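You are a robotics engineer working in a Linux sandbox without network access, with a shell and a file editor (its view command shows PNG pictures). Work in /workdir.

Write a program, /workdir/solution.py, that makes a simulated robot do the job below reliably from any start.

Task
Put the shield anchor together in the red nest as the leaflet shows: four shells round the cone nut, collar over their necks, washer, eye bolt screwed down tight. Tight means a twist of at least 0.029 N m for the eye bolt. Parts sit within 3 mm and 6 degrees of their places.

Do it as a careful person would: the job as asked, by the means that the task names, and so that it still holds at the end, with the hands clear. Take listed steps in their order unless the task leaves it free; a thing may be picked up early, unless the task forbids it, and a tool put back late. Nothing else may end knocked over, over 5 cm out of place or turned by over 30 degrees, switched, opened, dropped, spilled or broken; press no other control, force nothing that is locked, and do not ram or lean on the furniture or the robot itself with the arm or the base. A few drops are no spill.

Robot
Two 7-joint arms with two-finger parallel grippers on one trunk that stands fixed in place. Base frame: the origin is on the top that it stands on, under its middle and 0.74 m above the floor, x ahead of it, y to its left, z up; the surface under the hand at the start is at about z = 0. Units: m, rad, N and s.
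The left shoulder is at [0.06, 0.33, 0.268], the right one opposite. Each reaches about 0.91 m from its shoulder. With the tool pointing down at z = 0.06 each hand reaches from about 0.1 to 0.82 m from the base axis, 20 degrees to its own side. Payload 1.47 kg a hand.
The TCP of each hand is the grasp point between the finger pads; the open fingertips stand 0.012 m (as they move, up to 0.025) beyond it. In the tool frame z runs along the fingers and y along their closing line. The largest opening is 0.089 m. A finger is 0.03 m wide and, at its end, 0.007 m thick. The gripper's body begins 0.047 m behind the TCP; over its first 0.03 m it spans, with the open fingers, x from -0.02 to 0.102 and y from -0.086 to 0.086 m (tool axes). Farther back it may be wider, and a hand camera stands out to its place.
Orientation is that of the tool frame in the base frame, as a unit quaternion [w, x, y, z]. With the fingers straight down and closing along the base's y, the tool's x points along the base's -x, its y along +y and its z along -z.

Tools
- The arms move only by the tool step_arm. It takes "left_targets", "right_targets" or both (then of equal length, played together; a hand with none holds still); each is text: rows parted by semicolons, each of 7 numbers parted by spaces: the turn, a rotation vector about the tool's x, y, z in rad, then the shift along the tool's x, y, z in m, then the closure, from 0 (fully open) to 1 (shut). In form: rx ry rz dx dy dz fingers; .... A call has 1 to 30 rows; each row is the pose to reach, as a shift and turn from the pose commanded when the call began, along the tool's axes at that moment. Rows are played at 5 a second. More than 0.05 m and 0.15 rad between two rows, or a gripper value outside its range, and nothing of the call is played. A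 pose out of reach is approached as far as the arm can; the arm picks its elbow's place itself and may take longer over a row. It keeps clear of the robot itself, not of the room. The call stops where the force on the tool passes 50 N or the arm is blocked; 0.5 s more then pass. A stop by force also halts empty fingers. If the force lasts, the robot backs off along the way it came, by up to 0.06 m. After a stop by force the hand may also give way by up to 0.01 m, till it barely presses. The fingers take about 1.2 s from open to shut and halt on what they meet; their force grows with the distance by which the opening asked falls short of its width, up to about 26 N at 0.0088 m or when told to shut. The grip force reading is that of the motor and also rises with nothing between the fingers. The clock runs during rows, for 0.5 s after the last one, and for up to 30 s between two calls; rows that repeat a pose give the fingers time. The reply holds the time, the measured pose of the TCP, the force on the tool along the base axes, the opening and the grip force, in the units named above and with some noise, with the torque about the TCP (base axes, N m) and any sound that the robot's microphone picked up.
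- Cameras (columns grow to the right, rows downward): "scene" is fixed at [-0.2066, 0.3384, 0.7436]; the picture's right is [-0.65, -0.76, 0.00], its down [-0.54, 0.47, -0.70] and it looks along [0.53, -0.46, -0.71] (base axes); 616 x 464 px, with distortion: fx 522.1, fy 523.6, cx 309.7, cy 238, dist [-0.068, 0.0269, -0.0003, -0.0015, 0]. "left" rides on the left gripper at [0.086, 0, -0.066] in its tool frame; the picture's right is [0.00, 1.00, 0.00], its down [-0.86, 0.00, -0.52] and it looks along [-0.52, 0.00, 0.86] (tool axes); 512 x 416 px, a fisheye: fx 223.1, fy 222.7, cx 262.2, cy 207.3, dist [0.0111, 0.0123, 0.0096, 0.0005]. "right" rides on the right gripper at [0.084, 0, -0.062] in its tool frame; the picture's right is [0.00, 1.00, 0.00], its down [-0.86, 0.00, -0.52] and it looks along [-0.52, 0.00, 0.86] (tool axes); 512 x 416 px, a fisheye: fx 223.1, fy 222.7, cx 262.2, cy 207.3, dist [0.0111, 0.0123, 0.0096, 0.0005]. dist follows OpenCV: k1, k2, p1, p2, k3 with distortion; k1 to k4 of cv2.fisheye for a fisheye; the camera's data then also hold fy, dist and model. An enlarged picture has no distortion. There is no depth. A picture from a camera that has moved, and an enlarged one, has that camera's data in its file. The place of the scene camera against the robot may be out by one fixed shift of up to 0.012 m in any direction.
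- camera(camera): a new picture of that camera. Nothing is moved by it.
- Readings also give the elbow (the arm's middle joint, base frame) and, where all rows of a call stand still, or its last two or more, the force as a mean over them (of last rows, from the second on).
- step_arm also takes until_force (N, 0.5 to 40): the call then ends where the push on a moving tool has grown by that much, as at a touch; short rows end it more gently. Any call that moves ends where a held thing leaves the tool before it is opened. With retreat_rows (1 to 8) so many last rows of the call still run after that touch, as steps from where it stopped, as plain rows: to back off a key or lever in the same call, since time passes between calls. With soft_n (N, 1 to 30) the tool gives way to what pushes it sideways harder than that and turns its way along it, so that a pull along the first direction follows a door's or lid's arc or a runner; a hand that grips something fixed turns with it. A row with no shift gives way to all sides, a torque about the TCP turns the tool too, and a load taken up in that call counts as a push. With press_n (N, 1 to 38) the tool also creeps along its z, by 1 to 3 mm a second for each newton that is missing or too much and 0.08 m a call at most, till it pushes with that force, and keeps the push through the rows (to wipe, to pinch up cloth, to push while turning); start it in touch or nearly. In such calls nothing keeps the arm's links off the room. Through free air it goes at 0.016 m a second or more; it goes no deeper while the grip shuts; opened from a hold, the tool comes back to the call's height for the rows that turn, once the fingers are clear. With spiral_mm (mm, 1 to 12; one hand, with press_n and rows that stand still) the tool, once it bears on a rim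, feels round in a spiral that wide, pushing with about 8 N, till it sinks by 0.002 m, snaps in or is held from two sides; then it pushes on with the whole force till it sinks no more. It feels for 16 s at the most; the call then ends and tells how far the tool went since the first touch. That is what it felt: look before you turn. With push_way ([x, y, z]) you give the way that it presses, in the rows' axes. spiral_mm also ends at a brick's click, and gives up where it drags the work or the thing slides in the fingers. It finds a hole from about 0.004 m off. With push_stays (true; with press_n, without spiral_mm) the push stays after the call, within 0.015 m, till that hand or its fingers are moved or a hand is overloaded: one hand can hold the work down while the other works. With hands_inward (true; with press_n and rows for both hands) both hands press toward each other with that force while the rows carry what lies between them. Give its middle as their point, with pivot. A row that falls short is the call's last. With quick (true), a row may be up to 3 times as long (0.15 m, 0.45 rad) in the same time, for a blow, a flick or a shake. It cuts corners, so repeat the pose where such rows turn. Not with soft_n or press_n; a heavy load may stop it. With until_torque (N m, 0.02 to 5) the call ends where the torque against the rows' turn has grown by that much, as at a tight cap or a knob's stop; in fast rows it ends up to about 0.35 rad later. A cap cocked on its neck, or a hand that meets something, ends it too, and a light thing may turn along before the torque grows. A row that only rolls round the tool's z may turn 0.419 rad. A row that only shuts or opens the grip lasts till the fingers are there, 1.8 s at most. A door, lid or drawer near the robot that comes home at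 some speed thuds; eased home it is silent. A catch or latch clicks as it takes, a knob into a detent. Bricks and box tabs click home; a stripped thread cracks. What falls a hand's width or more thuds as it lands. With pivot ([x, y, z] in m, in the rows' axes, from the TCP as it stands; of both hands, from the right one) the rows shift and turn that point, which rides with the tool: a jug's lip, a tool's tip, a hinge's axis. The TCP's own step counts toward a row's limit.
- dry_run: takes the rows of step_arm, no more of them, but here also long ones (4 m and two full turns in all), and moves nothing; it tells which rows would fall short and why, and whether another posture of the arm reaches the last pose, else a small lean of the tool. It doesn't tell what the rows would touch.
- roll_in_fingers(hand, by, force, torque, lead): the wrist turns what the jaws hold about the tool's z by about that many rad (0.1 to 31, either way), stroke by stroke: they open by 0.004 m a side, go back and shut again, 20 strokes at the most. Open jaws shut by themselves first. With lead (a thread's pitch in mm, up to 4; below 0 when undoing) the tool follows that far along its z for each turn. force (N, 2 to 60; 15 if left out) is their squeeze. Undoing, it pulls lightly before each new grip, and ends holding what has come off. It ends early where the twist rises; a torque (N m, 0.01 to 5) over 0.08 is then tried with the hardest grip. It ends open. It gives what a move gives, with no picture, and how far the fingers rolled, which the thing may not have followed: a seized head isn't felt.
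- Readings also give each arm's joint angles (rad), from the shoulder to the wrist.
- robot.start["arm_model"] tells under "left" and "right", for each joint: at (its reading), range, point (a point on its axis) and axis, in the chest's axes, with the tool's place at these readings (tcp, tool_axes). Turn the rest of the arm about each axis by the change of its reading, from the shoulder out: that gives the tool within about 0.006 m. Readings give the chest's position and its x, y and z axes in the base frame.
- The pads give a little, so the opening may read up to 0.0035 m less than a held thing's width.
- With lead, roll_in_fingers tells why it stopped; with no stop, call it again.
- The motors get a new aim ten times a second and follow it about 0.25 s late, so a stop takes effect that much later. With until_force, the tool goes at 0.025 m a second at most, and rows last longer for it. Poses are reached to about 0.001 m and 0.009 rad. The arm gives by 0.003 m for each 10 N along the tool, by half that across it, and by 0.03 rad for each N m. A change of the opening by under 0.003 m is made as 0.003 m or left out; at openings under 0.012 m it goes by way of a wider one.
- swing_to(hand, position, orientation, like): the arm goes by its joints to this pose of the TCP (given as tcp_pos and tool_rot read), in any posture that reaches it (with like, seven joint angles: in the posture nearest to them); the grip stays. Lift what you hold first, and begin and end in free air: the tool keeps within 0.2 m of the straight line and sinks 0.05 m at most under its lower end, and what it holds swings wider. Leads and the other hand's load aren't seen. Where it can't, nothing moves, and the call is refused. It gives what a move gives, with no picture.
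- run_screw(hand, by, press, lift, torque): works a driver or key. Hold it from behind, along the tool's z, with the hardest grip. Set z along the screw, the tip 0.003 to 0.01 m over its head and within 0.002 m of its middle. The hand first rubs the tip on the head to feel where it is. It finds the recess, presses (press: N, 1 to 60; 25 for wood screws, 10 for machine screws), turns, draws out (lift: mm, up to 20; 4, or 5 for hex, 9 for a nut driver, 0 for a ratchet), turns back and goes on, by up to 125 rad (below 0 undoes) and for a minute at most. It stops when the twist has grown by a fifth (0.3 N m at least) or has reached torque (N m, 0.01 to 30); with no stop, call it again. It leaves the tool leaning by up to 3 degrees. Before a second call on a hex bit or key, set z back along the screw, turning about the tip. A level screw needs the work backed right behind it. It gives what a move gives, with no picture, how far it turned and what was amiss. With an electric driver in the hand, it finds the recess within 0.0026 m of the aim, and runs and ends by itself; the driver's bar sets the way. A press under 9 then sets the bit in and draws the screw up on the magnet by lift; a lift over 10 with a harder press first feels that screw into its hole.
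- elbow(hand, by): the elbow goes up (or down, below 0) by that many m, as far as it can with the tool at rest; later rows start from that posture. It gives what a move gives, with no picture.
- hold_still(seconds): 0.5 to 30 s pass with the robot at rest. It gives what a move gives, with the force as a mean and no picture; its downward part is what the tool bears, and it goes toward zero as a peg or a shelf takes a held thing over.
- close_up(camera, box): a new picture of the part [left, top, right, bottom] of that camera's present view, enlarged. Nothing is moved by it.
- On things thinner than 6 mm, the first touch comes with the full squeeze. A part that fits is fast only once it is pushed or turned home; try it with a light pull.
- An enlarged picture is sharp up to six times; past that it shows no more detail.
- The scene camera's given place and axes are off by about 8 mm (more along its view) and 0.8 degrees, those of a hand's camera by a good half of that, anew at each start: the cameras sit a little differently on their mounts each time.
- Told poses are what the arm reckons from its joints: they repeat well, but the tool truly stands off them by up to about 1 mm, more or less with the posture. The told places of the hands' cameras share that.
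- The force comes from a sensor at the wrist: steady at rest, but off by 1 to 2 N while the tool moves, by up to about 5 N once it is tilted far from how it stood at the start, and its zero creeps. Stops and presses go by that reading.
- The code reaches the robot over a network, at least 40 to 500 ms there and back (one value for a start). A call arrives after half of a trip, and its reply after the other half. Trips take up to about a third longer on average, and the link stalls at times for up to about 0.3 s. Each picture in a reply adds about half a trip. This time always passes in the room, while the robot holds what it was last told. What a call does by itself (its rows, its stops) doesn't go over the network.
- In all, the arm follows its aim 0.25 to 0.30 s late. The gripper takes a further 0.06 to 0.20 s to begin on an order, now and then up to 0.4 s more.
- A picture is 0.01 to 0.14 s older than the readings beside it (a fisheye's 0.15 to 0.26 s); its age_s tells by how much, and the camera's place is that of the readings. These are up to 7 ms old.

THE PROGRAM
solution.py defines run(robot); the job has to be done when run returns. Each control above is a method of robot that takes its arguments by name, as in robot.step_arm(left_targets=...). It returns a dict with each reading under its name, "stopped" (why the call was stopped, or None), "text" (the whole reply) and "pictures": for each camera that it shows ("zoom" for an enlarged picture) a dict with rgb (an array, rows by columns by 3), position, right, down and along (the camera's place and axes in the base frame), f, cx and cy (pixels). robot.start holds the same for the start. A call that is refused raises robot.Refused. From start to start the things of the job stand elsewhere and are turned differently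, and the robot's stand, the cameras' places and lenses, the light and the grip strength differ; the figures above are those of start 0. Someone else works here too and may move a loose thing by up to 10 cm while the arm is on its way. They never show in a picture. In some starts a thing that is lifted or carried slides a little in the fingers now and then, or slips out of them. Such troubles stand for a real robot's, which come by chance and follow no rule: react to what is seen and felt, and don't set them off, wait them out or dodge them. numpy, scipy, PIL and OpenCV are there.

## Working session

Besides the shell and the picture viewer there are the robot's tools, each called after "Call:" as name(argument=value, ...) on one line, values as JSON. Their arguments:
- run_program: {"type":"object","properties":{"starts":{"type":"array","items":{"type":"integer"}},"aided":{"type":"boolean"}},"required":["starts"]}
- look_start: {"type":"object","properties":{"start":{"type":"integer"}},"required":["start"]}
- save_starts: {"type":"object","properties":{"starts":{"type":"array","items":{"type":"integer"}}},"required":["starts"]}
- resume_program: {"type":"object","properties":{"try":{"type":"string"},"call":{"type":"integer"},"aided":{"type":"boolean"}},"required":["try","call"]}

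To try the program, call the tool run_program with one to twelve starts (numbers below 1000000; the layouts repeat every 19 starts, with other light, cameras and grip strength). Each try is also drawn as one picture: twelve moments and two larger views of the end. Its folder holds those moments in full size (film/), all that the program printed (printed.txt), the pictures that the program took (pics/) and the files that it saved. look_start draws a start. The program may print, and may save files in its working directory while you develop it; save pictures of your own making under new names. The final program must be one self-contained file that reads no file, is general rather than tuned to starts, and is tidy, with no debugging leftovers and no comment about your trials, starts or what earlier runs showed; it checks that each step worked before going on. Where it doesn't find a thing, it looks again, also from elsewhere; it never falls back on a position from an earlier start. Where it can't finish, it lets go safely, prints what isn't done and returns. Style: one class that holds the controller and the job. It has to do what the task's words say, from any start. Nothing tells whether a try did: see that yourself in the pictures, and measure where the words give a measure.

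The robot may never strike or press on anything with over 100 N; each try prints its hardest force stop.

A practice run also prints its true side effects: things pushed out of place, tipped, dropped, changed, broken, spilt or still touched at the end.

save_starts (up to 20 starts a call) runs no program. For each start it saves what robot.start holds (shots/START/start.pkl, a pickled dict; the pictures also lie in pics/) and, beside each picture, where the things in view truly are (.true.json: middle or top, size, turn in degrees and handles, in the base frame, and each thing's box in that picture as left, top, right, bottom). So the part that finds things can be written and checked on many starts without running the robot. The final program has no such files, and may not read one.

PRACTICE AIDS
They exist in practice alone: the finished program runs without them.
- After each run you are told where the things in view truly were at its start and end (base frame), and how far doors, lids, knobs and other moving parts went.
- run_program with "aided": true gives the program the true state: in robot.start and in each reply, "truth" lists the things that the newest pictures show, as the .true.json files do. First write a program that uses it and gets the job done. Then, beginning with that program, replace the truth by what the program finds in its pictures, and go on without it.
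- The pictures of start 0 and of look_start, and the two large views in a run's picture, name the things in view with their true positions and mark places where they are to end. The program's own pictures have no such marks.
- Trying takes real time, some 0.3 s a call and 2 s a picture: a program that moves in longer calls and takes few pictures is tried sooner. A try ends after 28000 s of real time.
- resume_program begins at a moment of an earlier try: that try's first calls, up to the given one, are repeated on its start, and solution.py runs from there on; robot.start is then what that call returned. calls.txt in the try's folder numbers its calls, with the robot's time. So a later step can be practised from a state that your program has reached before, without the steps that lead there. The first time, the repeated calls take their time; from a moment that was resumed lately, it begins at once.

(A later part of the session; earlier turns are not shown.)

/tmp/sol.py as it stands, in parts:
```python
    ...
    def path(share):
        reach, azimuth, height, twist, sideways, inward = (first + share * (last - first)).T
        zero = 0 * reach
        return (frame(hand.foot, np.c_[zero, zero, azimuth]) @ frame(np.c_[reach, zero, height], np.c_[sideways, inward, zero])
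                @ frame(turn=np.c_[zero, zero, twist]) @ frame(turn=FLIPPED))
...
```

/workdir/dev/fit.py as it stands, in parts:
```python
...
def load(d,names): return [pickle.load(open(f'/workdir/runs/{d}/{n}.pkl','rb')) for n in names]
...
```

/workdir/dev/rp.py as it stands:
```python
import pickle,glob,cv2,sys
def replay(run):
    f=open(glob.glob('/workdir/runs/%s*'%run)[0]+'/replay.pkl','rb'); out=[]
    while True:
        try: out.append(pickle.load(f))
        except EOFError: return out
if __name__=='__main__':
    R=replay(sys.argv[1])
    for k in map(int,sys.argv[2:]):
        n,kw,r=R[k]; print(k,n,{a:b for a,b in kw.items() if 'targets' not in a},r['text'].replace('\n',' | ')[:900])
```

Call:
run_program(starts=[0,1,3,4,6,7,8,9,10,11,12,18])

```text
start 0: the program ran to its end; ended at 1057 s after 581 calls; force stops 0; side effects: none; picture: runs/023_start0/film.png
truly, at the start (base frame, m): cone nut middle [0.356, 0.028, 0.018], turned 122.0 degrees; shield shell middle [0.215, 0.192, 0.06], turned 153.0 degrees; shield shell middle [0.186, 0.135, 0.06], turned 153.0 degrees; shield shell middle [0.275, 0.161, 0.06], turned 153.0 degrees; shield shell middle [0.246, 0.104, 0.06], turned 153.0 degrees; shield collar middle [0.273, -0.291, 0.006], turned 164.0 degrees; thick washer middle [0.188, -0.175, 0.025], turned -109.0 degrees; eye bolt middle [0.338, -0.046, 0.018], turned -61.0 degrees; shield anchor leaflet middle [0.542, -0.075, 0.133], turned -88.0 degrees; shell holder middle [0.23, 0.148, 0.019], turned -117.0 degrees; eye bolt holder middle [0.233, -0.154, 0.029], turned -109.0 degrees
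truly, at the end (base frame, m): shield shell middle [0.256, -0.005, 0.063], turned -178.0 degrees; shield shell middle [0.275, -0.005, 0.063], turned 0.0 degrees; shield shell middle [0.265, 0.004, 0.063], turned 89.0 degrees; shield shell middle [0.265, -0.014, 0.063], turned -90.0 degrees; shield collar middle [0.265, -0.005, 0.105], turned 180.0 degrees; thick washer middle [0.265, -0.005, 0.112], turned 59.0 degrees; eye bolt middle [0.265, -0.005, 0.107], turned 85.0 degrees; eye bolt holder middle [0.233, -0.154, 0.029], turned -109.0 degrees; shell holder middle [0.23, 0.148, 0.019], turned -117.0 degrees
Trying again, since no hand has a clear way there.
The shield anchor is together and its eye bolt is tight.
t=1057 real=2295 cpu=134

start 1: the program ran to its end; ended at 1405 s after 695 calls; force stops 0; side effects: pressed on wallx+ with the arm or base; picture: runs/023_start1/film.png
truly, at the start (base frame, m): cone nut middle [0.212, -0.008, 0.018], turned -147.0 degrees; shield shell middle [0.168, 0.205, 0.06], turned -169.0 degrees; shield shell middle [0.18, 0.142, 0.06], turned -169.0 degrees; shield shell middle [0.234, 0.217, 0.06], turned -169.0 degrees; shield shell middle [0.246, 0.155, 0.06], turned -169.0 degrees; shield collar middle [0.23, -0.26, 0.006], turned -143.0 degrees; thick washer middle [0.19, -0.15, 0.025], turned -95.0 degrees; eye bolt middle [0.445, -0.019, 0.018], turned 0.0 degrees; shield anchor leaflet middle [0.597, -0.058, 0.133], turned -90.0 degrees; shell holder middle [0.207, 0.18, 0.019], turned -79.0 degrees; eye bolt holder middle [0.228, -0.12, 0.029], turned -95.0 degrees
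truly, at the end (base frame, m): shield shell middle [0.315, 0.005, 0.063], turned 91.0 degrees; shield shell middle [0.315, -0.015, 0.063], turned -89.0 degrees; shield shell middle [0.324, -0.005, 0.063], turned -2.0 degrees; shield shell middle [0.306, -0.004, 0.063], turned 176.0 degrees; shield collar middle [0.315, -0.005, 0.105], turned -25.0 degrees; thick washer middle [0.316, -0.004, 0.113], turned -14.0 degrees; eye bolt middle [0.46, 0.247, 0.017], turned 79.0 degrees; shell holder middle [0.207, 0.18, 0.019], turned -79.0 degrees; eye bolt holder middle [0.228, -0.12, 0.029], turned -95.0 degrees
Trying again, since the left arm was stopped: stopped in row 4 (left hand): the arm was blocked (forearm on something outside); the commanded pose is now the measured one.
Trying again, since the left arm was stopped: stopped in row 4 (left hand): the arm was blocked (forearm on something outside); the commanded pose is now the measured one.
Trying again, since the left arm was stopped: stopped in row 5 (left hand): the arm was blocked (forearm on something outside); the commanded pose is now the measured one.
Trying again, since the left arm was stopped: stopped in row 5 (left hand): the arm was blocked (forearm on something outside); the commanded pose is now the measured one.
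Trying again, since the left arm was stopped: stopped in row 6 (left hand): the arm was blocked (forearm on something outside); the commanded pose is now the measured one.
Trying again, since the fingers met something on the way to the shell 3.
Trying again, since no hand has a clear way there.
Trying again, since the left arm was stopped: stopped in row 7 (left hand): the arm was blocked; the commanded pose is now the measured one.
Trying again, since the left arm was stopped: stopped in row 6 (left hand): the arm was blocked (forearm on something outside); the commanded pose is now the measured one.
Trying again, since the left arm was stopped: stopped in row 8 (left hand): the arm was blocked (forearm on something outside); the commanded pose is now the measured one.
Trying again, since the left arm was stopped: stopped in row 11 (left hand): the arm was blocked (forearm on something outside); the commanded pose is now the measured one.
Trying again, since the left arm was stopped: stopped in row 13 (left hand): the arm was blocked (forearm on something outside); the commanded pose is now the measured one.
Trying again, since the left arm was stopped: stopped in row 16 (left hand): the arm was blocked (forearm on something outside); the commanded pose is now the measured one.
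Trying again, since the left arm was stopped: stopped in row 18 (left hand): the arm was blocked (forearm on something outside); the commanded pose is now the measured one.
Trying again, since the left arm was stopped: stopped in row 13 (left hand): the arm was blocked (forearm on something outside); the commanded pose is now the measured one.
Stopped, since the eye bolt gives trouble again and again. Not done: put in the eye bolt, screw the eye bolt down tight
t=1404 real=2271 cpu=189

start 3: the program ran to its end; ended at 903 s after 492 calls; force stops 0; side effects: none; picture: runs/023_start3/film.png
truly, at the start (base frame, m): cone nut middle [0.372, 0.006, 0.018], turned 165.0 degrees; shield shell middle [0.355, 0.21, 0.06], turned 178.0 degrees; shield shell middle [0.353, 0.146, 0.06], turned 178.0 degrees; shield shell middle [0.423, 0.208, 0.06], turned 178.0 degrees; shield shell middle [0.421, 0.144, 0.06], turned 178.0 degrees; shield collar middle [0.279, -0.044, 0.006], turned 60.0 degrees; thick washer middle [0.253, -0.226, 0.025], turned -75.0 degrees; eye bolt middle [0.434, -0.203, 0.018], turned 1.0 degrees; shell holder middle [0.388, 0.177, 0.019], turned -92.0 degrees; eye bolt holder middle [0.279, -0.184, 0.029], turned -75.0 degrees; shield anchor leaflet middle [0.611, 0.03, 0.133], turned -92.0 degrees
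truly, at the end (base frame, m): cone nut middle [0.315, 0.045, 0.03], turned -53.0 degrees; shield shell middle [0.305, 0.045, 0.063], turned -180.0 degrees; shield shell middle [0.324, 0.045, 0.063], turned 1.0 degrees; shield shell middle [0.315, 0.054, 0.063], turned 90.0 degrees; shield shell middle [0.315, 0.036, 0.063], turned -89.0 degrees; shield collar middle [0.315, 0.045, 0.105], turned -72.0 degrees; thick washer middle [0.315, 0.045, 0.112], turned -58.0 degrees; eye bolt middle [0.315, 0.045, 0.107], turned -96.0 degrees; eye bolt holder middle [0.279, -0.184, 0.029], turned -75.0 degrees; shell holder middle [0.388, 0.177, 0.019], turned -92.0 degrees; folded red t-shirt middle [0.259, -0.742, 0.029], turned -89.0 degrees; folded red t-shirt middle [0.266, -0.739, 0.009], turned -91.0 degrees
The shield anchor is together and its eye bolt is tight.
t=903 real=1986 cpu=86

start 4: the program ran to its end; ended at 820 s after 509 calls; force stops 0; side effects: none; picture: runs/023_start4/film.png
truly, at the start (base frame, m): cone nut middle [0.4, -0.014, 0.018], turned -37.0 degrees; shield shell middle [0.356, 0.205, 0.06], turned 149.0 degrees; shield shell middle [0.324, 0.15, 0.06], turned 149.0 degrees; shield shell middle [0.415, 0.17, 0.06], turned 149.0 degrees; shield shell middle [0.382, 0.115, 0.06], turned 149.0 degrees; shield collar middle [0.098, -0.06, 0.006], turned 23.0 degrees; thick washer middle [0.185, -0.17, 0.025], turned -58.0 degrees; eye bolt middle [0.068, -0.132, 0.018], turned -131.0 degrees; shield anchor leaflet middle [0.598, -0.036, 0.133], turned -85.0 degrees; shell holder middle [0.369, 0.16, 0.019], turned -121.0 degrees; eye bolt holder middle [0.198, -0.122, 0.029], turned -58.0 degrees
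truly, at the end (base frame, m): cone nut middle [0.315, -0.005, 0.03], turned -21.0 degrees; shield shell middle [0.306, -0.005, 0.063], turned 180.0 degrees; shield shell middle [0.325, -0.005, 0.063], turned 1.0 degrees; shield shell middle [0.315, 0.004, 0.063], turned 90.0 degrees; shield shell middle [0.315, -0.015, 0.063], turned -88.0 degrees; shield collar middle [0.316, -0.005, 0.105], turned 153.0 degrees; thick washer middle [0.315, -0.005, 0.112], turned 72.0 degrees; eye bolt middle [0.315, -0.005, 0.107], turned -89.0 degrees; shell holder middle [0.369, 0.16, 0.019], turned -121.0 degrees; eye bolt holder middle [0.198, -0.122, 0.029], turned -58.0 degrees
The shield anchor is together and its eye bolt is tight.
t=820 real=1879 cpu=96

start 6: the program ran to its end; ended at 809 s after 498 calls; force stops 0; side effects: none; picture: runs/023_start6/film.png
truly, at the start (base frame, m): cone nut middle [0.306, 0.013, 0.018], turned -175.0 degrees; shield shell middle [0.158, 0.21, 0.06], turned -169.0 degrees; shield shell middle [0.17, 0.147, 0.06], turned -169.0 degrees; shield shell middle [0.225, 0.223, 0.06], turned -169.0 degrees; shield shell middle [0.237, 0.16, 0.06], turned -169.0 degrees; shield collar middle [0.249, -0.029, 0.006], turned 50.0 degrees; thick washer middle [0.367, -0.177, 0.025], turned -77.0 degrees; eye bolt middle [0.251, -0.105, 0.018], turned 49.0 degrees; shield anchor leaflet middle [0.594, -0.017, 0.133], turned -88.0 degrees; eye bolt holder middle [0.394, -0.136, 0.029], turned -77.0 degrees; shell holder middle [0.197, 0.185, 0.019], turned -79.0 degrees
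truly, at the end (base frame, m): cone nut middle [0.315, 0.095, 0.03], turned 175.0 degrees; shield shell middle [0.305, 0.094, 0.063], turned -176.0 degrees; shield shell middle [0.324, 0.095, 0.063], turned 0.0 degrees; shield shell middle [0.314, 0.105, 0.063], turned 93.0 degrees; shield shell middle [0.315, 0.086, 0.063], turned -86.0 degrees; shield collar middle [0.314, 0.096, 0.105], turned 91.0 degrees; thick washer middle [0.314, 0.096, 0.112], turned -8.0 degrees; eye bolt middle [0.315, 0.095, 0.107], turned 91.0 degrees; shell holder middle [0.197, 0.185, 0.019], turned -79.0 degrees; folded red t-shirt middle [0.259, -0.692, 0.029], turned -89.0 degrees; folded red t-shirt middle [0.266, -0.689, 0.009], turned -91.0 degrees; eye bolt holder middle [0.394, -0.136, 0.029], turned -77.0 degrees
The shield anchor is together and its eye bolt is tight.
t=809 real=1866 cpu=87

start 7: the program ran to its end; ended at 813 s after 493 calls; force stops 0; side effects: none; picture: runs/023_start7/film.png
truly, at the start (base frame, m): cone nut middle [0.243, -0.196, 0.018], turned -142.0 degrees; shield shell middle [0.322, 0.309, 0.06], turned -156.0 degrees; shield shell middle [0.348, 0.251, 0.06], turned -156.0 degrees; shield shell middle [0.384, 0.337, 0.06], turned -156.0 degrees; shield shell middle [0.41, 0.279, 0.06], turned -156.0 degrees; shield collar middle [0.153, 0.185, 0.006], turned -103.0 degrees; thick washer middle [0.255, -0.054, 0.025], turned -103.0 degrees; eye bolt middle [0.173, 0.026, 0.018], turned 32.0 degrees; shell holder middle [0.366, 0.294, 0.019], turned -66.0 degrees; shield anchor leaflet middle [0.541, -0.119, 0.133], turned -79.0 degrees; eye bolt holder middle [0.298, -0.028, 0.029], turned -103.0 degrees
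truly, at the end (base frame, m): cone nut middle [0.315, 0.095, 0.03], turned 56.0 degrees; shield shell middle [0.306, 0.095, 0.063], turned 179.0 degrees; shield shell middle [0.325, 0.096, 0.063], turned 2.0 degrees; shield shell middle [0.315, 0.105, 0.063], turned 90.0 degrees; shield shell middle [0.315, 0.086, 0.063], turned -90.0 degrees; shield collar middle [0.315, 0.096, 0.105], turned -150.0 degrees; thick washer middle [0.315, 0.096, 0.112], turned 74.0 degrees; eye bolt middle [0.315, 0.095, 0.107], turned 87.0 degrees; shell holder middle [0.366, 0.294, 0.019], turned -66.0 degrees; folded red t-shirt middle [0.259, -0.692, 0.029], turned -89.0 degrees; folded red t-shirt middle [0.266, -0.689, 0.009], turned -91.0 degrees; shield anchor leaflet middle [0.541, -0.119, 0.133], turned -79.0 degrees
The shield anchor is together and its eye bolt is tight.
t=813 real=1840 cpu=96

start 8: the program ran to its end; ended at 1113 s after 624 calls; force stops 0; side effects: none; picture: runs/023_start8/film.png
truly, at the start (base frame, m): cone nut middle [0.198, 0.144, 0.018], turned 37.0 degrees; shield shell middle [0.35, 0.264, 0.06], turned -145.0 degrees; shield shell middle [0.386, 0.212, 0.06], turned -145.0 degrees; shield shell middle [0.406, 0.303, 0.06], turned -145.0 degrees; shield shell middle [0.442, 0.25, 0.06], turned -145.0 degrees; shield collar middle [0.261, 0.078, 0.006], turned -137.0 degrees; thick washer middle [0.232, -0.169, 0.025], turned -65.0 degrees; eye bolt middle [0.378, 0.061, 0.018], turned -35.0 degrees; shield anchor leaflet middle [0.602, 0.042, 0.133], turned -89.0 degrees; eye bolt holder middle [0.251, -0.123, 0.029], turned -65.0 degrees; shell holder middle [0.396, 0.257, 0.019], turned -55.0 degrees
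truly, at the end (base frame, m): shield shell middle [0.306, 0.095, 0.063], turned 178.0 degrees; shield shell middle [0.325, 0.095, 0.063], turned -1.0 degrees; shield shell middle [0.315, 0.104, 0.063], turned 90.0 degrees; shield shell middle [0.315, 0.085, 0.063], turned -88.0 degrees; shield collar middle [0.315, 0.094, 0.105], turned 148.0 degrees; thick washer middle [0.315, 0.095, 0.112], turned 153.0 degrees; eye bolt middle [0.315, 0.095, 0.107], turned 90.0 degrees; shell holder middle [0.395, 0.257, 0.019], turned -56.0 degrees; folded red t-shirt middle [0.259, -0.692, 0.029], turned -89.0 degrees; eye bolt holder middle [0.251, -0.123, 0.029], turned -65.0 degrees; folded red t-shirt middle [0.266, -0.689, 0.009], turned -91.0 degrees
Trying again, since the cone nut is not where it was.
Trying again, since the shell 1 slipped out of the left hand.
Trying again, since the fingers met something on the way to the eye bolt.
The shield anchor is together and its eye bolt is tight.
t=1113 real=2332 cpu=170

start 9: the program ran to its end; ended at 76 s after 22 calls; force stops 0; side effects: none; picture: runs/023_start9/film.png
truly, at the start (base frame, m): cone nut middle [0.43, 0.047, 0.018], turned 81.0 degrees; shield shell middle [0.3, 0.249, 0.06], turned 165.0 degrees; shield shell middle [0.284, 0.187, 0.06], turned 165.0 degrees; shield shell middle [0.366, 0.232, 0.06], turned 165.0 degrees; shield shell middle [0.349, 0.17, 0.06], turned 165.0 degrees; shield collar middle [0.368, -0.1, 0.006], turned 69.0 degrees; thick washer middle [0.151, -0.138, 0.025], turned -103.0 degrees; eye bolt middle [0.091, -0.151, 0.018], turned -21.0 degrees; shield anchor leaflet middle [0.588, -0.001, 0.133], turned -93.0 degrees; shell holder middle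 [0.325, 0.21, 0.019], turned -105.0 degrees; eye bolt holder middle [0.193, -0.113, 0.029], turned -103.0 degrees
truly, at the end (base frame, m): cone nut middle [0.43, 0.047, 0.018], turned 81.0 degrees; shield shell middle [0.3, 0.249, 0.06], turned 165.0 degrees; shield shell middle [0.284, 0.187, 0.06], turned 165.0 degrees; shield shell middle [0.366, 0.232, 0.06], turned 165.0 degrees; shield shell middle [0.349, 0.17, 0.06], turned 165.0 degrees; shield collar middle [0.368, -0.1, 0.006], turned 69.0 degrees; thick washer middle [0.151, -0.138, 0.025], turned -103.0 degrees; eye bolt middle [0.091, -0.151, 0.018], turned -21.0 degrees; shell holder middle [0.325, 0.21, 0.019], turned -105.0 degrees; eye bolt holder middle [0.193, -0.113, 0.029], turned -103.0 degrees
Trying again, since the left arm was stopped: stopped in row 12 (left hand): the arm was blocked (forearm on something outside); the commanded pose is now the measured one.
Trying again, since the left arm was stopped: stopped in row 12 (left hand): the arm was blocked (forearm on something outside); the commanded pose is now the measured one.
Trying again, since the left arm was stopped: stopped in row 12 (left hand): the arm was blocked (forearm on something outside); the commanded pose is now the measured one.
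Trying again, since the left arm was stopped: stopped in row 12 (left hand): the arm was blocked (forearm on something outside); the commanded pose is now the measured one.
Trying again, since the left arm was stopped: stopped in row 13 (left hand): the arm was blocked (forearm on something outside); the commanded pose is now the measured one.
Trying again, since the left arm was stopped: stopped in row 13 (left hand): the arm was blocked (forearm on something outside); the commanded pose is now the measured one.
Trying again, since the left arm was stopped: stopped in row 12 (left hand): the arm was blocked (forearm on something outside); the commanded pose is now the measured one.
Trying again, since the left arm was stopped: stopped in row 12 (left hand): the arm was blocked (forearm on something outside); the commanded pose is now the measured one.
Stopped, since the cone nut gives trouble again and again. Not done: put in the cone nut, put in the shell 1, put in the shell 2, put in the shell 3, put in the shell 4, put in the collar, put in the washer, put in the eye bolt, screw the eye bolt down tight
t=76 real=101 cpu=1

start 10: the program ran to its end; ended at 926 s after 509 calls; force stops 0; side effects: none; picture: runs/023_start10/film.png
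truly, at the start (base frame, m): cone nut middle [0.443, -0.194, 0.018], turned -83.0 degrees; shield shell middle [0.212, 0.191, 0.06], turned 162.0 degrees; shield shell middle [0.192, 0.13, 0.06], turned 162.0 degrees; shield shell middle [0.277, 0.17, 0.06], turned 162.0 degrees; shield shell middle [0.257, 0.109, 0.06], turned 162.0 degrees; shield collar middle [0.393, 0.006, 0.006], turned 164.0 degrees; thick washer middle [0.199, -0.157, 0.025], turned -80.0 degrees; eye bolt middle [0.114, -0.065, 0.018], turned -8.0 degrees; shield anchor leaflet middle [0.581, -0.128, 0.133], turned -91.0 degrees; eye bolt holder middle [0.229, -0.117, 0.029], turned -80.0 degrees; shell holder middle [0.234, 0.15, 0.019], turned -108.0 degrees
truly, at the end (base frame, m): cone nut middle [0.315, -0.005, 0.03], turned -76.0 degrees; shield shell middle [0.306, -0.005, 0.063], turned 180.0 degrees; shield shell middle [0.324, -0.005, 0.063], turned 0.0 degrees; shield shell middle [0.315, 0.005, 0.063], turned 92.0 degrees; shield shell middle [0.315, -0.014, 0.063], turned -87.0 degrees; shield collar middle [0.315, -0.005, 0.105], turned -140.0 degrees; thick washer middle [0.315, -0.005, 0.112], turned 80.0 degrees; eye bolt middle [0.315, -0.005, 0.107], turned 94.0 degrees; shell holder middle [0.234, 0.15, 0.019], turned -108.0 degrees; eye bolt holder middle [0.229, -0.117, 0.029], turned -80.0 degrees
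Trying again, since the washer does not sit right.
The shield anchor is together and its eye bolt is tight.
t=926 real=2014 cpu=96

start 11: the program ran to its end; ended at 833 s after 503 calls; force stops 0; side effects: none; picture: runs/023_start11/film.png
truly, at the start (base frame, m): cone nut middle [0.302, -0.295, 0.018], turned -146.0 degrees; shield shell middle [0.304, 0.282, 0.06], turned 160.0 degrees; shield shell middle [0.282, 0.222, 0.06], turned 160.0 degrees; shield shell middle [0.367, 0.259, 0.06], turned 160.0 degrees; shield shell middle [0.346, 0.198, 0.06], turned 160.0 degrees; shield collar middle [0.216, 0.03, 0.006], turned -116.0 degrees; thick washer middle [0.172, -0.161, 0.025], turned -60.0 degrees; eye bolt middle [0.39, 0.108, 0.018], turned 146.0 degrees; shield anchor leaflet middle [0.606, -0.054, 0.133], turned -90.0 degrees; shell holder middle [0.324, 0.24, 0.019], turned -110.0 degrees; eye bolt holder middle [0.186, -0.114, 0.029], turned -60.0 degrees
truly, at the end (base frame, m): cone nut middle [0.315, -0.005, 0.03], turned -95.0 degrees; shield shell middle [0.306, -0.005, 0.063], turned 180.0 degrees; shield shell middle [0.325, -0.005, 0.063], turned 0.0 degrees; shield shell middle [0.316, 0.004, 0.063], turned 86.0 degrees; shield shell middle [0.316, -0.015, 0.063], turned -84.0 degrees; shield collar middle [0.316, -0.005, 0.105], turned 72.0 degrees; thick washer middle [0.316, -0.005, 0.112], turned 176.0 degrees; eye bolt middle [0.315, -0.005, 0.107], turned -90.0 degrees; shell holder middle [0.324, 0.24, 0.019], turned -110.0 degrees; eye bolt holder middle [0.186, -0.114, 0.029], turned -60.0 degrees
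The shield anchor is together and its eye bolt is tight.
t=833 real=1900 cpu=91

start 12: the program ran to its end; ended at 1142 s after 608 calls; force stops 0; side effects: none; picture: runs/023_start12/film.png
truly, at the start (base frame, m): cone nut middle [0.348, 0.066, 0.018], turned -33.0 degrees; shield shell middle [0.174, 0.182, 0.06], turned -151.0 degrees; shield shell middle [0.204, 0.125, 0.06], turned -151.0 degrees; shield shell middle [0.233, 0.214, 0.06], turned -151.0 degrees; shield shell middle [0.264, 0.158, 0.06], turned -151.0 degrees; shield collar middle [0.072, -0.069, 0.006], turned 122.0 degrees; thick washer middle [0.304, -0.206, 0.025], turned -90.0 degrees; eye bolt middle [0.237, -0.026, 0.018], turned 58.0 degrees; shield anchor leaflet middle [0.533, -0.008, 0.133], turned -90.0 degrees; eye bolt holder middle [0.341, -0.172, 0.029], turned -90.0 degrees; shell holder middle [0.219, 0.17, 0.019], turned -61.0 degrees
truly, at the end (base frame, m): shield shell middle [0.255, 0.045, 0.063], turned 180.0 degrees; shield shell middle [0.274, 0.045, 0.063], turned 1.0 degrees; shield shell middle [0.264, 0.055, 0.063], turned 93.0 degrees; shield shell middle [0.265, 0.035, 0.063], turned -90.0 degrees; shield collar middle [0.264, 0.045, 0.105], turned -118.0 degrees; thick washer middle [0.264, 0.045, 0.112], turned -13.0 degrees; eye bolt middle [0.265, 0.045, 0.107], turned 88.0 degrees; eye bolt holder middle [0.341, -0.172, 0.029], turned -90.0 degrees; shell holder middle [0.219, 0.169, 0.019], turned -61.0 degrees; folded red t-shirt middle [0.209, -0.742, 0.029], turned -89.0 degrees
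Trying again, since the collar is not where it was.
Trying again, since the fingers met something on the way to the eye bolt.
Trying again, since the fingers met something on the way to the eye bolt.
The shield anchor is together and its eye bolt is tight.
t=1142 real=2322 cpu=139

start 18: the program ran to its end; ended at 897 s after 545 calls; force stops 0; side effects: none; picture: runs/023_start18/film.png
truly, at the start (base frame, m): cone nut middle [0.177, -0.307, 0.018], turned 158.0 degrees; shield shell middle [0.253, 0.237, 0.06], turned 157.0 degrees; shield shell middle [0.227, 0.178, 0.06], turned 157.0 degrees; shield shell middle [0.315, 0.21, 0.06], turned 157.0 degrees; shield shell middle [0.29, 0.152, 0.06], turned 157.0 degrees; shield collar middle [0.243, -0.19, 0.006], turned -140.0 degrees; thick washer middle [0.089, -0.204, 0.025], turned -71.0 degrees; eye bolt middle [-0.03, -0.148, 0.018], turned -108.0 degrees; shield anchor leaflet middle [0.44, -0.114, 0.133], turned -88.0 degrees; shell holder middle [0.271, 0.194, 0.019], turned -113.0 degrees; eye bolt holder middle [0.112, -0.16, 0.029], turned -71.0 degrees
truly, at the end (base frame, m): cone nut middle [0.165, -0.005, 0.03], turned -77.0 degrees; shield shell middle [0.155, -0.005, 0.063], turned 178.0 degrees; shield shell middle [0.174, -0.005, 0.063], turned 0.0 degrees; shield shell middle [0.165, 0.005, 0.063], turned 89.0 degrees; shield shell middle [0.165, -0.014, 0.063], turned -89.0 degrees; shield collar middle [0.165, -0.004, 0.105], turned -43.0 degrees; thick washer middle [0.165, -0.004, 0.112], turned -23.0 degrees; eye bolt middle [0.165, -0.005, 0.107], turned -92.0 degrees; shell holder middle [0.271, 0.194, 0.019], turned -113.0 degrees; shield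 anchor leaflet middle [0.44, -0.114, 0.133], turned -88.0 degrees; eye bolt holder middle [0.112, -0.16, 0.029], turned -71.0 degrees
Trying again, since the cone nut is not where it was.
The shield anchor is together and its eye bolt is tight.
t=897 real=2015 cpu=119
```

```bash
cd /workdir; head -12 runs/023_start9/log.txt | cut -c1-160; cat > dev/jt.py <<'E'
import sys; sys.path.insert(0,'/workdir/dev')
from rp import replay
R=replay(sys.argv[1]); h=sys.argv[2]
for k in range(int(sys.argv[3]),int(sys.argv[4])+1):
    n,kw,r=R[k]
    if k==0 or (n in('step_arm','swing_to','elbow') and (h+'_targets' in kw or kw.get('hand')==h)): print(k,r['t'],r[h+'_tcp_pos'],r[h+'_tool_rot'],r[h+'_joint angles'],'E',r[h+'_elbow'],str(r.get('stopped'))[:12])
E
python dev/jt.py 023_start9 left 0 8; grep -n "TROUBLE\|INSTALL\|plan " runs/023_start1/log.txt | cut -c1-150 | sed -n 5,32p
```

```text
    2 #2 INSTALL cone nut
    2 #2 survey for cone nut
   24 #7    stop: stopped in row 12 (left hand): the arm was blocked (forearm on something outside); the commanded pose is now the measure
   24 #7 TROUBLE in play : the left arm was stopped: stopped in row 12 (left hand): the arm was blocked (forearm on something outside); the commanded pose is no
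   24 #7 RECOVER cone nut False
   24 #7 INSTALL cone nut
   24 #7 survey for cone nut
   31 #9    stop: stopped in row 12 (left hand): the arm was blocked (forearm on something outside); the commanded pose is now the measure
   31 #9 TROUBLE in play : the left arm was stopped: stopped in row 12 (left hand): the arm was blocked (forearm on something outside); the commanded pose is no
   31 #9 RECOVER cone nut False
   31 #9 INSTALL cone nut
   31 #9 survey for cone nut
0 0.0 [0.4936, 0.3552, 0.2522] [0.0, -0.001, 1.0, 0.0] [-1.569, 0.85, 1.906, 2.053, -0.792, 1.484, -2.564] E [0.1102, 0.539, 0.4739] None
1 1.1 [0.494, 0.3552, 0.3203] [0.001, -0.001, 1.0, -0.001] [-1.55, 0.801, 1.991, 1.887, -0.716, 1.63, -2.601] E [0.112, 0.5241, 0.4871] None
3 6.5 [0.3845, 0.3981, 0.3152] [-0.001, 0.936, -0.353, 0.001] [-2.417, 0.702, 2.473, 2.244, -0.414, 1.487, -0.506] E [-0.0361, 0.4591, 0.5189] None
4 11.2 [0.2797, 0.4101, 0.3094] [0.002, 0.706, 0.708, -0.001] [-2.576, 1.073, 2.627, 2.457, -0.449, 1.682, 1.82] E [-0.1251, 0.4781, 0.4479] None
7 24.2 [0.3076, 0.3545, 0.3091] [-0.001, 0.976, 0.22, -0.002] [-2.197, 1.077, 2.552, 2.419, -0.515, 1.705, 1.009] E [-0.055, 0.539, 0.445] stopped in r
8 27.2 [0.2796, 0.4096, 0.3101] [0.001, 0.707, 0.707, -0.001] [-2.562, 1.075, 2.623, 2.454, -0.452, 1.689, 1.829] E [-0.1229, 0.4809, 0.4479] None
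26:  136 #65   plan right cost 1.36 gap 30.0 open 89 polar [388.9  20.8 221.2 -80.8  -0.    0. ]
34:  151 #76 INSTALL shell 1
35:  160 #79   plan left cost 1.92 gap 30.0 open 20 polar [209.2 -32.7 121.4 133.6  -0.    0. ]
37:  164 #83   plan left cost 1.82 gap 30.0 open 20 polar [209.5 -32.6 121.4 134.8   0.2  -0.1]
40:  183 #98   plan left cost 0.47 gap 30.0 open 0 polar [428.  -51.8 135.8 -38.2  -0.    0. ]
41:  192 #101   plan right cost 1.36 gap 30.0 open 89 polar [388.7  20.7 271.2 -80.7  -0.    0. ]
47:  212 #118 INSTALL shell 2
48:  225 #122   plan right cost 0.26 gap 30.0 open 20 polar [519.5  68.8 121.5  31.5  -0.   -0. ]
50:  234 #127   plan right cost 0.08 gap 30.0 open 20 polar [520.4  68.9 121.5  32.6  -0.2  -0. ]
53:  250 #140   plan right cost 0.47 gap 30.0 open 0 polar [406.3  52.8 135.5  37.2  -0.   -0. ]
54:  254 #142   plan left cost 1.37 gap 30.0 open 89 polar [391.5 -22.5 271.2  82.5  -0.   -0. ]
60:  274 #159 INSTALL shell 3
61:  287 #163   plan left cost 2.01 gap 23.9 open 20 polar [166.5 -49.  121.4 -30.2  -0.1  -0. ]
63:  295 #165 TROUBLE in play : the left arm was stopped: stopped in row 4 (left hand): the arm was blocked (forearm on something outside); the comman
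66:  297 #166 INSTALL shell 3
82:  374 #197   plan left cost 2.49 gap 24.4 open 20 polar [166.7 -49.  121.5 -30.2  -0.1   0.2]
84:  383 #199 TROUBLE in play : the left arm was stopped: stopped in row 4 (left hand): the arm was blocked (forearm on something outside); the comman
87:  385 #200 INSTALL shell 3
103:  460 #231   plan left cost 2.99 gap 24.1 open 20 polar [166.5 -49.1 121.4 -30.3  -0.1   0.1]
105:  469 #233 TROUBLE in play : the left arm was stopped: stopped in row 5 (left hand): the arm was blocked (forearm on something outside); the comma
108:  470 #234 INSTALL shell 3
124:  545 #265   plan left cost 3.50 gap 23.9 open 20 polar [166.4 -49.  121.4 -30.2  -0.1   0.1]
126:  555 #267 TROUBLE in play : the left arm was stopped: stopped in row 5 (left hand): the arm was blocked (forearm on something outside); the comma
129:  557 #268 INSTALL shell 3
145:  633 #299   plan left cost 3.99 gap 24.1 open 20 polar [166.5 -49.  121.3 -30.2  -0.1   0.1]
147:  641 #301 TROUBLE in play : the left arm was stopped: stopped in row 6 (left hand): the arm was blocked (forearm on something outside); the comma
150:  644 #302 INSTALL shell 3
166:  718 #333   plan left cost 4.48 gap 24.3 open 20 polar [166.6 -49.  121.5 -30.2  -0.1   0.1]
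```

View /workdir/runs/023_start9/film.png

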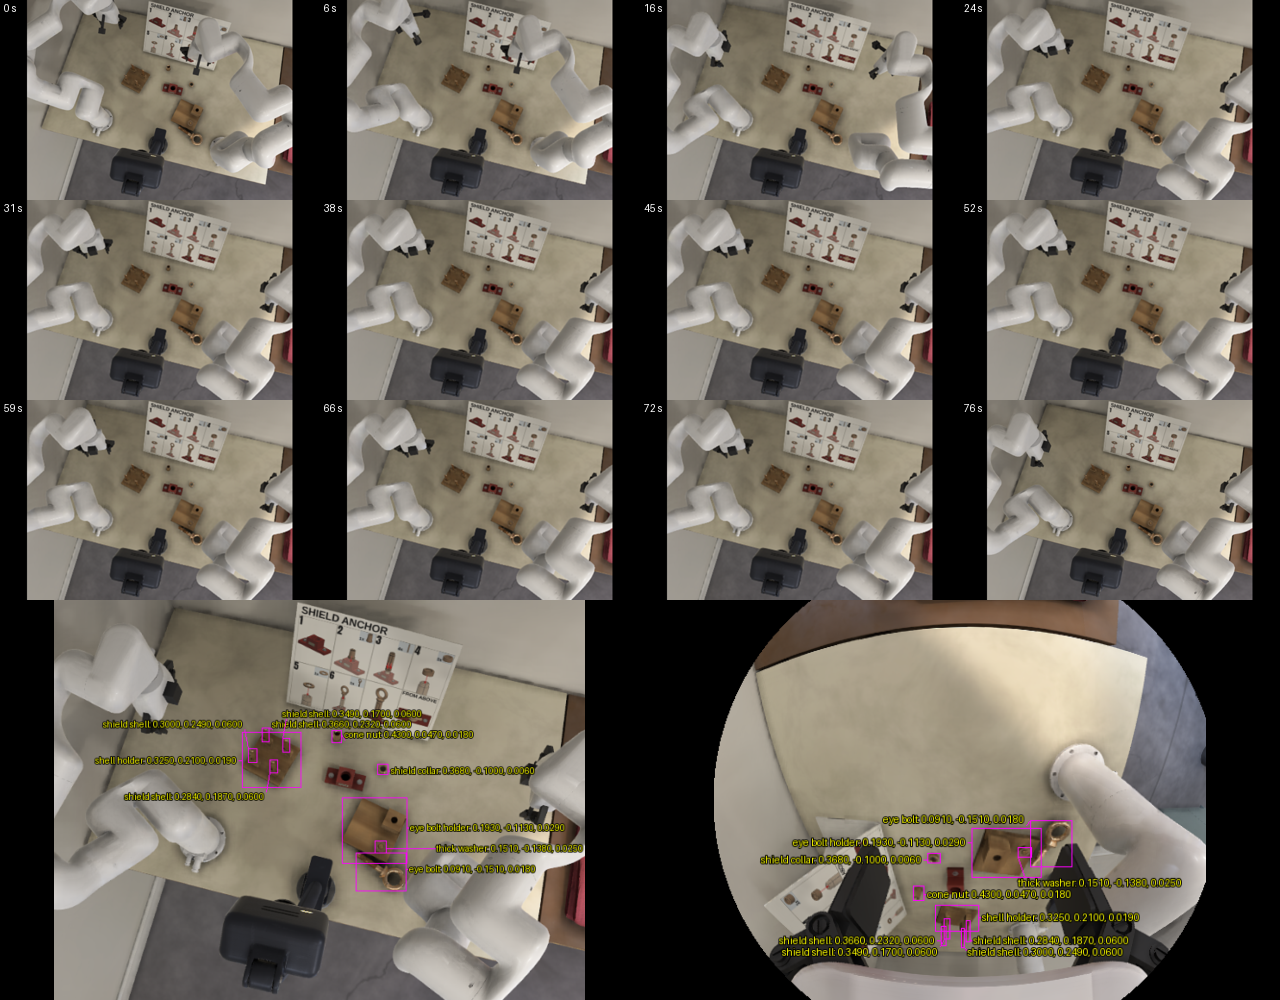

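```bash
cd /workdir && python dev/jt.py 023_start1 left 160 166 | cut -c1-170; python - <<'E'
import pickle,sys,glob,numpy as np
sys.path.insert(0,'dev')
from rp import replay
for s in range(19):
    d=pickle.load(open('shots/%d/start.pkl'%s,'rb'))
    print(s,np.round(d['left_joint angles'],1),np.round(d['left_elbow'],2),np.round(d['left_tcp_pos'],2),'|',np.round(d['right_joint angles'],1),np.round(d['right_elbow'],2))
for f in sorted(glob.glob('runs/023*')):
    R=replay(f[5:]+'/../'+f[5:]); 
    E=np.array([[*r['left_elbow'],*r['right_elbow']] for n,k,r in R if 'left_elbow' in r]); k=E[:,1].argmax()
    print(f[9:],'L y max %.3f'%E[:,1].max(),'#',k,'x min %.2f'%E[:,0].min(),'R y min %.3f x min %.2f'%(E[:,4].min(),E[:,3].min()),'zmin',E[:,2].min(),E[:,5].min())
E
```

```text
160 279.2 [0.2797, 0.4103, 0.3097] [0.001, 0.707, 0.708, 0.0] [-0.073, -0.883, -0.175, 2.489, -0.134, 1.527, 1.395] E [-0.134, 0.3249, 0.4941] None
164 293.2 [0.2021, 0.2231, 0.1904] [0.001, 0.907, -0.422, 0.002] [0.887, -1.197, -0.202, 2.943, -0.19, 1.388, -0.024] E [-0.092, 0.533, 0.423] None
165 295.2 [0.1854, 0.211, 0.1789] [0.0, 0.839, -0.544, -0.001] [1.005, -1.222, -0.22, 2.979, -0.208, 1.382, -0.18] E [-0.0679, 0.5539, 0.4159] stopped in r
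166 297.1 [0.1856, 0.2114, 0.2605] [0.001, 0.839, -0.544, 0.0] [1.042, -1.178, -0.171, 2.735, -0.155, 1.578, -0.176] E [-0.059, 0.551, 0.4279] None
0 [ 0.6 -0.5 -0.3  2.3 -0.1  1.2 -2.7] [0.   0.39 0.55] [0.4  0.24 0.27] | [ 1.1 -0.4 -0.4  2.1 -0.2  1.4 -2.4] [ 0.05 -0.41  0.56]
1 [ 1.4 -0.7 -0.9  2.3 -0.5  1.4 -2.4] [0.08 0.5  0.52] [0.4  0.22 0.28] | [ 0.4  0.   0.1  1.8 -0.   1.3 -2.6] [ 0.11 -0.3   0.56]
2 [ 1.4 -0.8 -0.8  2.3 -0.6  1.5 -2.3] [0.06 0.53 0.49] [0.39 0.25 0.3 ] | [ 0.5  0.   0.1  1.9  0.   1.2 -2.6] [ 0.1  -0.3   0.56]
3 [ 0.7 -0.3 -0.2  2.2 -0.1  1.2 -2.7] [0.05 0.36 0.56] [0.43 0.17 0.26] | [ 1.4 -0.5 -0.9  2.2 -0.4  1.3 -2.4] [ 0.08 -0.44  0.54]
4 [ 0.9 -0.6 -0.3  2.2 -0.2  1.5 -2.5] [0.   0.44 0.54] [0.34 0.19 0.34] | [ 1.4 -0.5 -0.9  2.2 -0.4  1.3 -2.4] [ 0.09 -0.44  0.54]
5 [ 0.2  0.3  0.5  1.7 -0.1  1.2 -2.5] [0.18 0.28 0.54] [0.51 0.02 0.25] | [ 1.2 -0.9 -0.7  2.3 -0.5  1.6 -2.4] [ 0.03 -0.53  0.49]
6 [ 1.4 -0.8 -0.8  2.1 -0.5  1.6 -2.3] [0.07 0.52 0.5 ] [0.39 0.25 0.34] | [ 0.5 -0.   0.1  2.   0.   1.2 -2.6] [ 0.1  -0.31  0.56]
7 [-1.  -0.3  0.9  2.1  0.2  1.2  2.9] [0.07 0.27 0.56] [0.48 0.35 0.26] | [ 0.7 -0.1  0.1  1.9  0.   1.3 -2.4] [ 0.07 -0.32  0.57]
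8 [-1.4 -0.4  1.   2.   0.3  1.4  2.7] [0.09 0.24 0.55] [0.48 0.41 0.32] | [ 0.7 -0.2  0.   1.9  0.   1.4 -2.5] [ 0.06 -0.33  0.57]
9 [-1.6  0.8  1.9  2.1 -0.8  1.5 -2.6] [0.11 0.54 0.47] [0.49 0.36 0.25] | [ 0.8 -0.3 -0.1  2.1 -0.   1.3 -2.5] [ 0.05 -0.36  0.56]
10 [ 0.8 -0.3 -0.2  2.  -0.   1.4 -2.5] [0.05 0.36 0.56] [0.38 0.09 0.33] | [ 1.4 -0.7 -1.   2.2 -0.6  1.4 -2.4] [ 0.08 -0.51  0.5 ]
11 [ 1.1 -0.5 -0.4  2.2 -0.2  1.4 -2.4] [0.04 0.42 0.55] [0.37 0.14 0.31] | [ 1.5 -0.4 -0.9  2.1 -0.3  1.3 -2.5] [ 0.09 -0.41  0.55]
12 [ 1.3 -0.4 -0.9  2.1 -0.3  1.3 -2.6] [0.08 0.42 0.55] [0.46 0.23 0.28] | [ 1.4 -0.4 -0.9  2.2 -0.3  1.2 -2.5] [ 0.09 -0.41  0.55]
13 [ 0.7 -0.3 -0.3  2.1 -0.1  1.3 -2.7] [0.04 0.36 0.56] [0.43 0.18 0.29] | [ 1.3 -0.8 -0.7  2.1 -0.5  1.6 -2.4] [ 0.05 -0.5   0.51]
14 [ 1.  -0.8 -0.5  2.2 -0.4  1.7 -2.6] [-0.02  0.49  0.5 ] [0.35 0.31 0.36] | [ 0.1  0.4  0.5  1.5 -0.2  1.3 -2.5] [ 0.21 -0.29  0.52]
15 [ 1.3 -0.6 -0.9  2.2 -0.5  1.3 -2.5] [0.07 0.47 0.53] [0.44 0.24 0.26] | [ 0.4 -0.1  0.   2.   0.   1.2 -2.7] [ 0.09 -0.32  0.56]
16 [ 1.  -0.8 -0.6  2.3 -0.4  1.6 -2.6] [-0.01  0.49  0.5 ] [0.35 0.3  0.34] | [ 0.6 -0.2  0.1  2.1  0.   1.3 -2.5] [ 0.06 -0.33  0.57]
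17 [-0.9 -0.7  0.4  2.2  0.2  1.6  2.5] [-0.01  0.21  0.53] [0.34 0.44 0.35] | [ 0.8  0.3  0.1  1.5 -0.   1.3 -2.3] [ 0.17 -0.23  0.53]
18 [ 1.1 -0.3 -0.4  2.1 -0.1  1.3 -2.4] [0.05 0.39 0.56] [0.38 0.11 0.31] | [ 1.3 -0.8 -0.7  2.1 -0.5  1.6 -2.4] [ 0.05 -0.51  0.51]
start0 L y max 0.481 # 184 x min -0.20 R y min -0.491 x min -0.16 zmin 0.4049 0.4431
start1 L y max 0.559 # 370 x min -0.16 R y min -0.440 x min -0.11 zmin 0.404 0.4909
start10 L y max 0.460 # 130 x min -0.13 R y min -0.511 x min -0.14 zmin 0.4938 0.4848
start11 L y max 0.493 # 137 x min -0.14 R y min -0.507 x min -0.14 zmin 0.4719 0.482
start12 L y max 0.543 # 167 x min -0.14 R y min -0.507 x min -0.18 zmin 0.4439 0.4432
start18 L y max 0.491 # 161 x min -0.14 R y min -0.584 x min -0.15 zmin 0.4769 0.4228
start3 L y max 0.435 # 8 x min -0.13 R y min -0.502 x min -0.14 zmin 0.492 0.4859
start4 L y max 0.436 # 0 x min -0.11 R y min -0.568 x min -0.14 zmin 0.4921 0.438
start6 L y max 0.607 # 112 x min -0.14 R y min -0.428 x min -0.14 zmin 0.3649 0.4928
start7 L y max 0.434 # 7 x min -0.11 R y min -0.439 x min -0.14 zmin 0.478 0.4898
start8 L y max 0.500 # 262 x min -0.13 R y min -0.514 x min -0.18 zmin 0.4838 0.415
start9 L y max 0.542 # 15 x min -0.13 R y min -0.358 x min -0.10 zmin 0.4438 0.4969
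```

```bash
cd /workdir; ls; ls runs | tail -20; wc -l src/*; cat build.sh
```

```text
__pycache__
build.sh
data
dev
ed.py
mont.py
pics
runs
shots
solution.py
src
st.py
start0
v
019_start2
019_start5
020_start0
020_start18
020_start2
020_start5
021_start2
022_start2
023_start0
023_start1
023_start10
023_start11
023_start12
023_start18
023_start3
023_start4
023_start6
023_start7
023_start8
023_start9
  180 src/p1_geometry.py
  116 src/p2_models.py
  306 src/p3_vision.py
   95 src/p4_motion.py
  650 src/p5_job.py
 1347 total
#!/bin/bash
# ./build.sh dev | final
cd /workdir; cat src/p[1-5]*.py > /tmp/sol.py
[ "$1" = dev ] && cat dev/tail.py >> /tmp/sol.py
python -m py_compile /tmp/sol.py && cp /tmp/sol.py solution.py && wc -l solution.py
```

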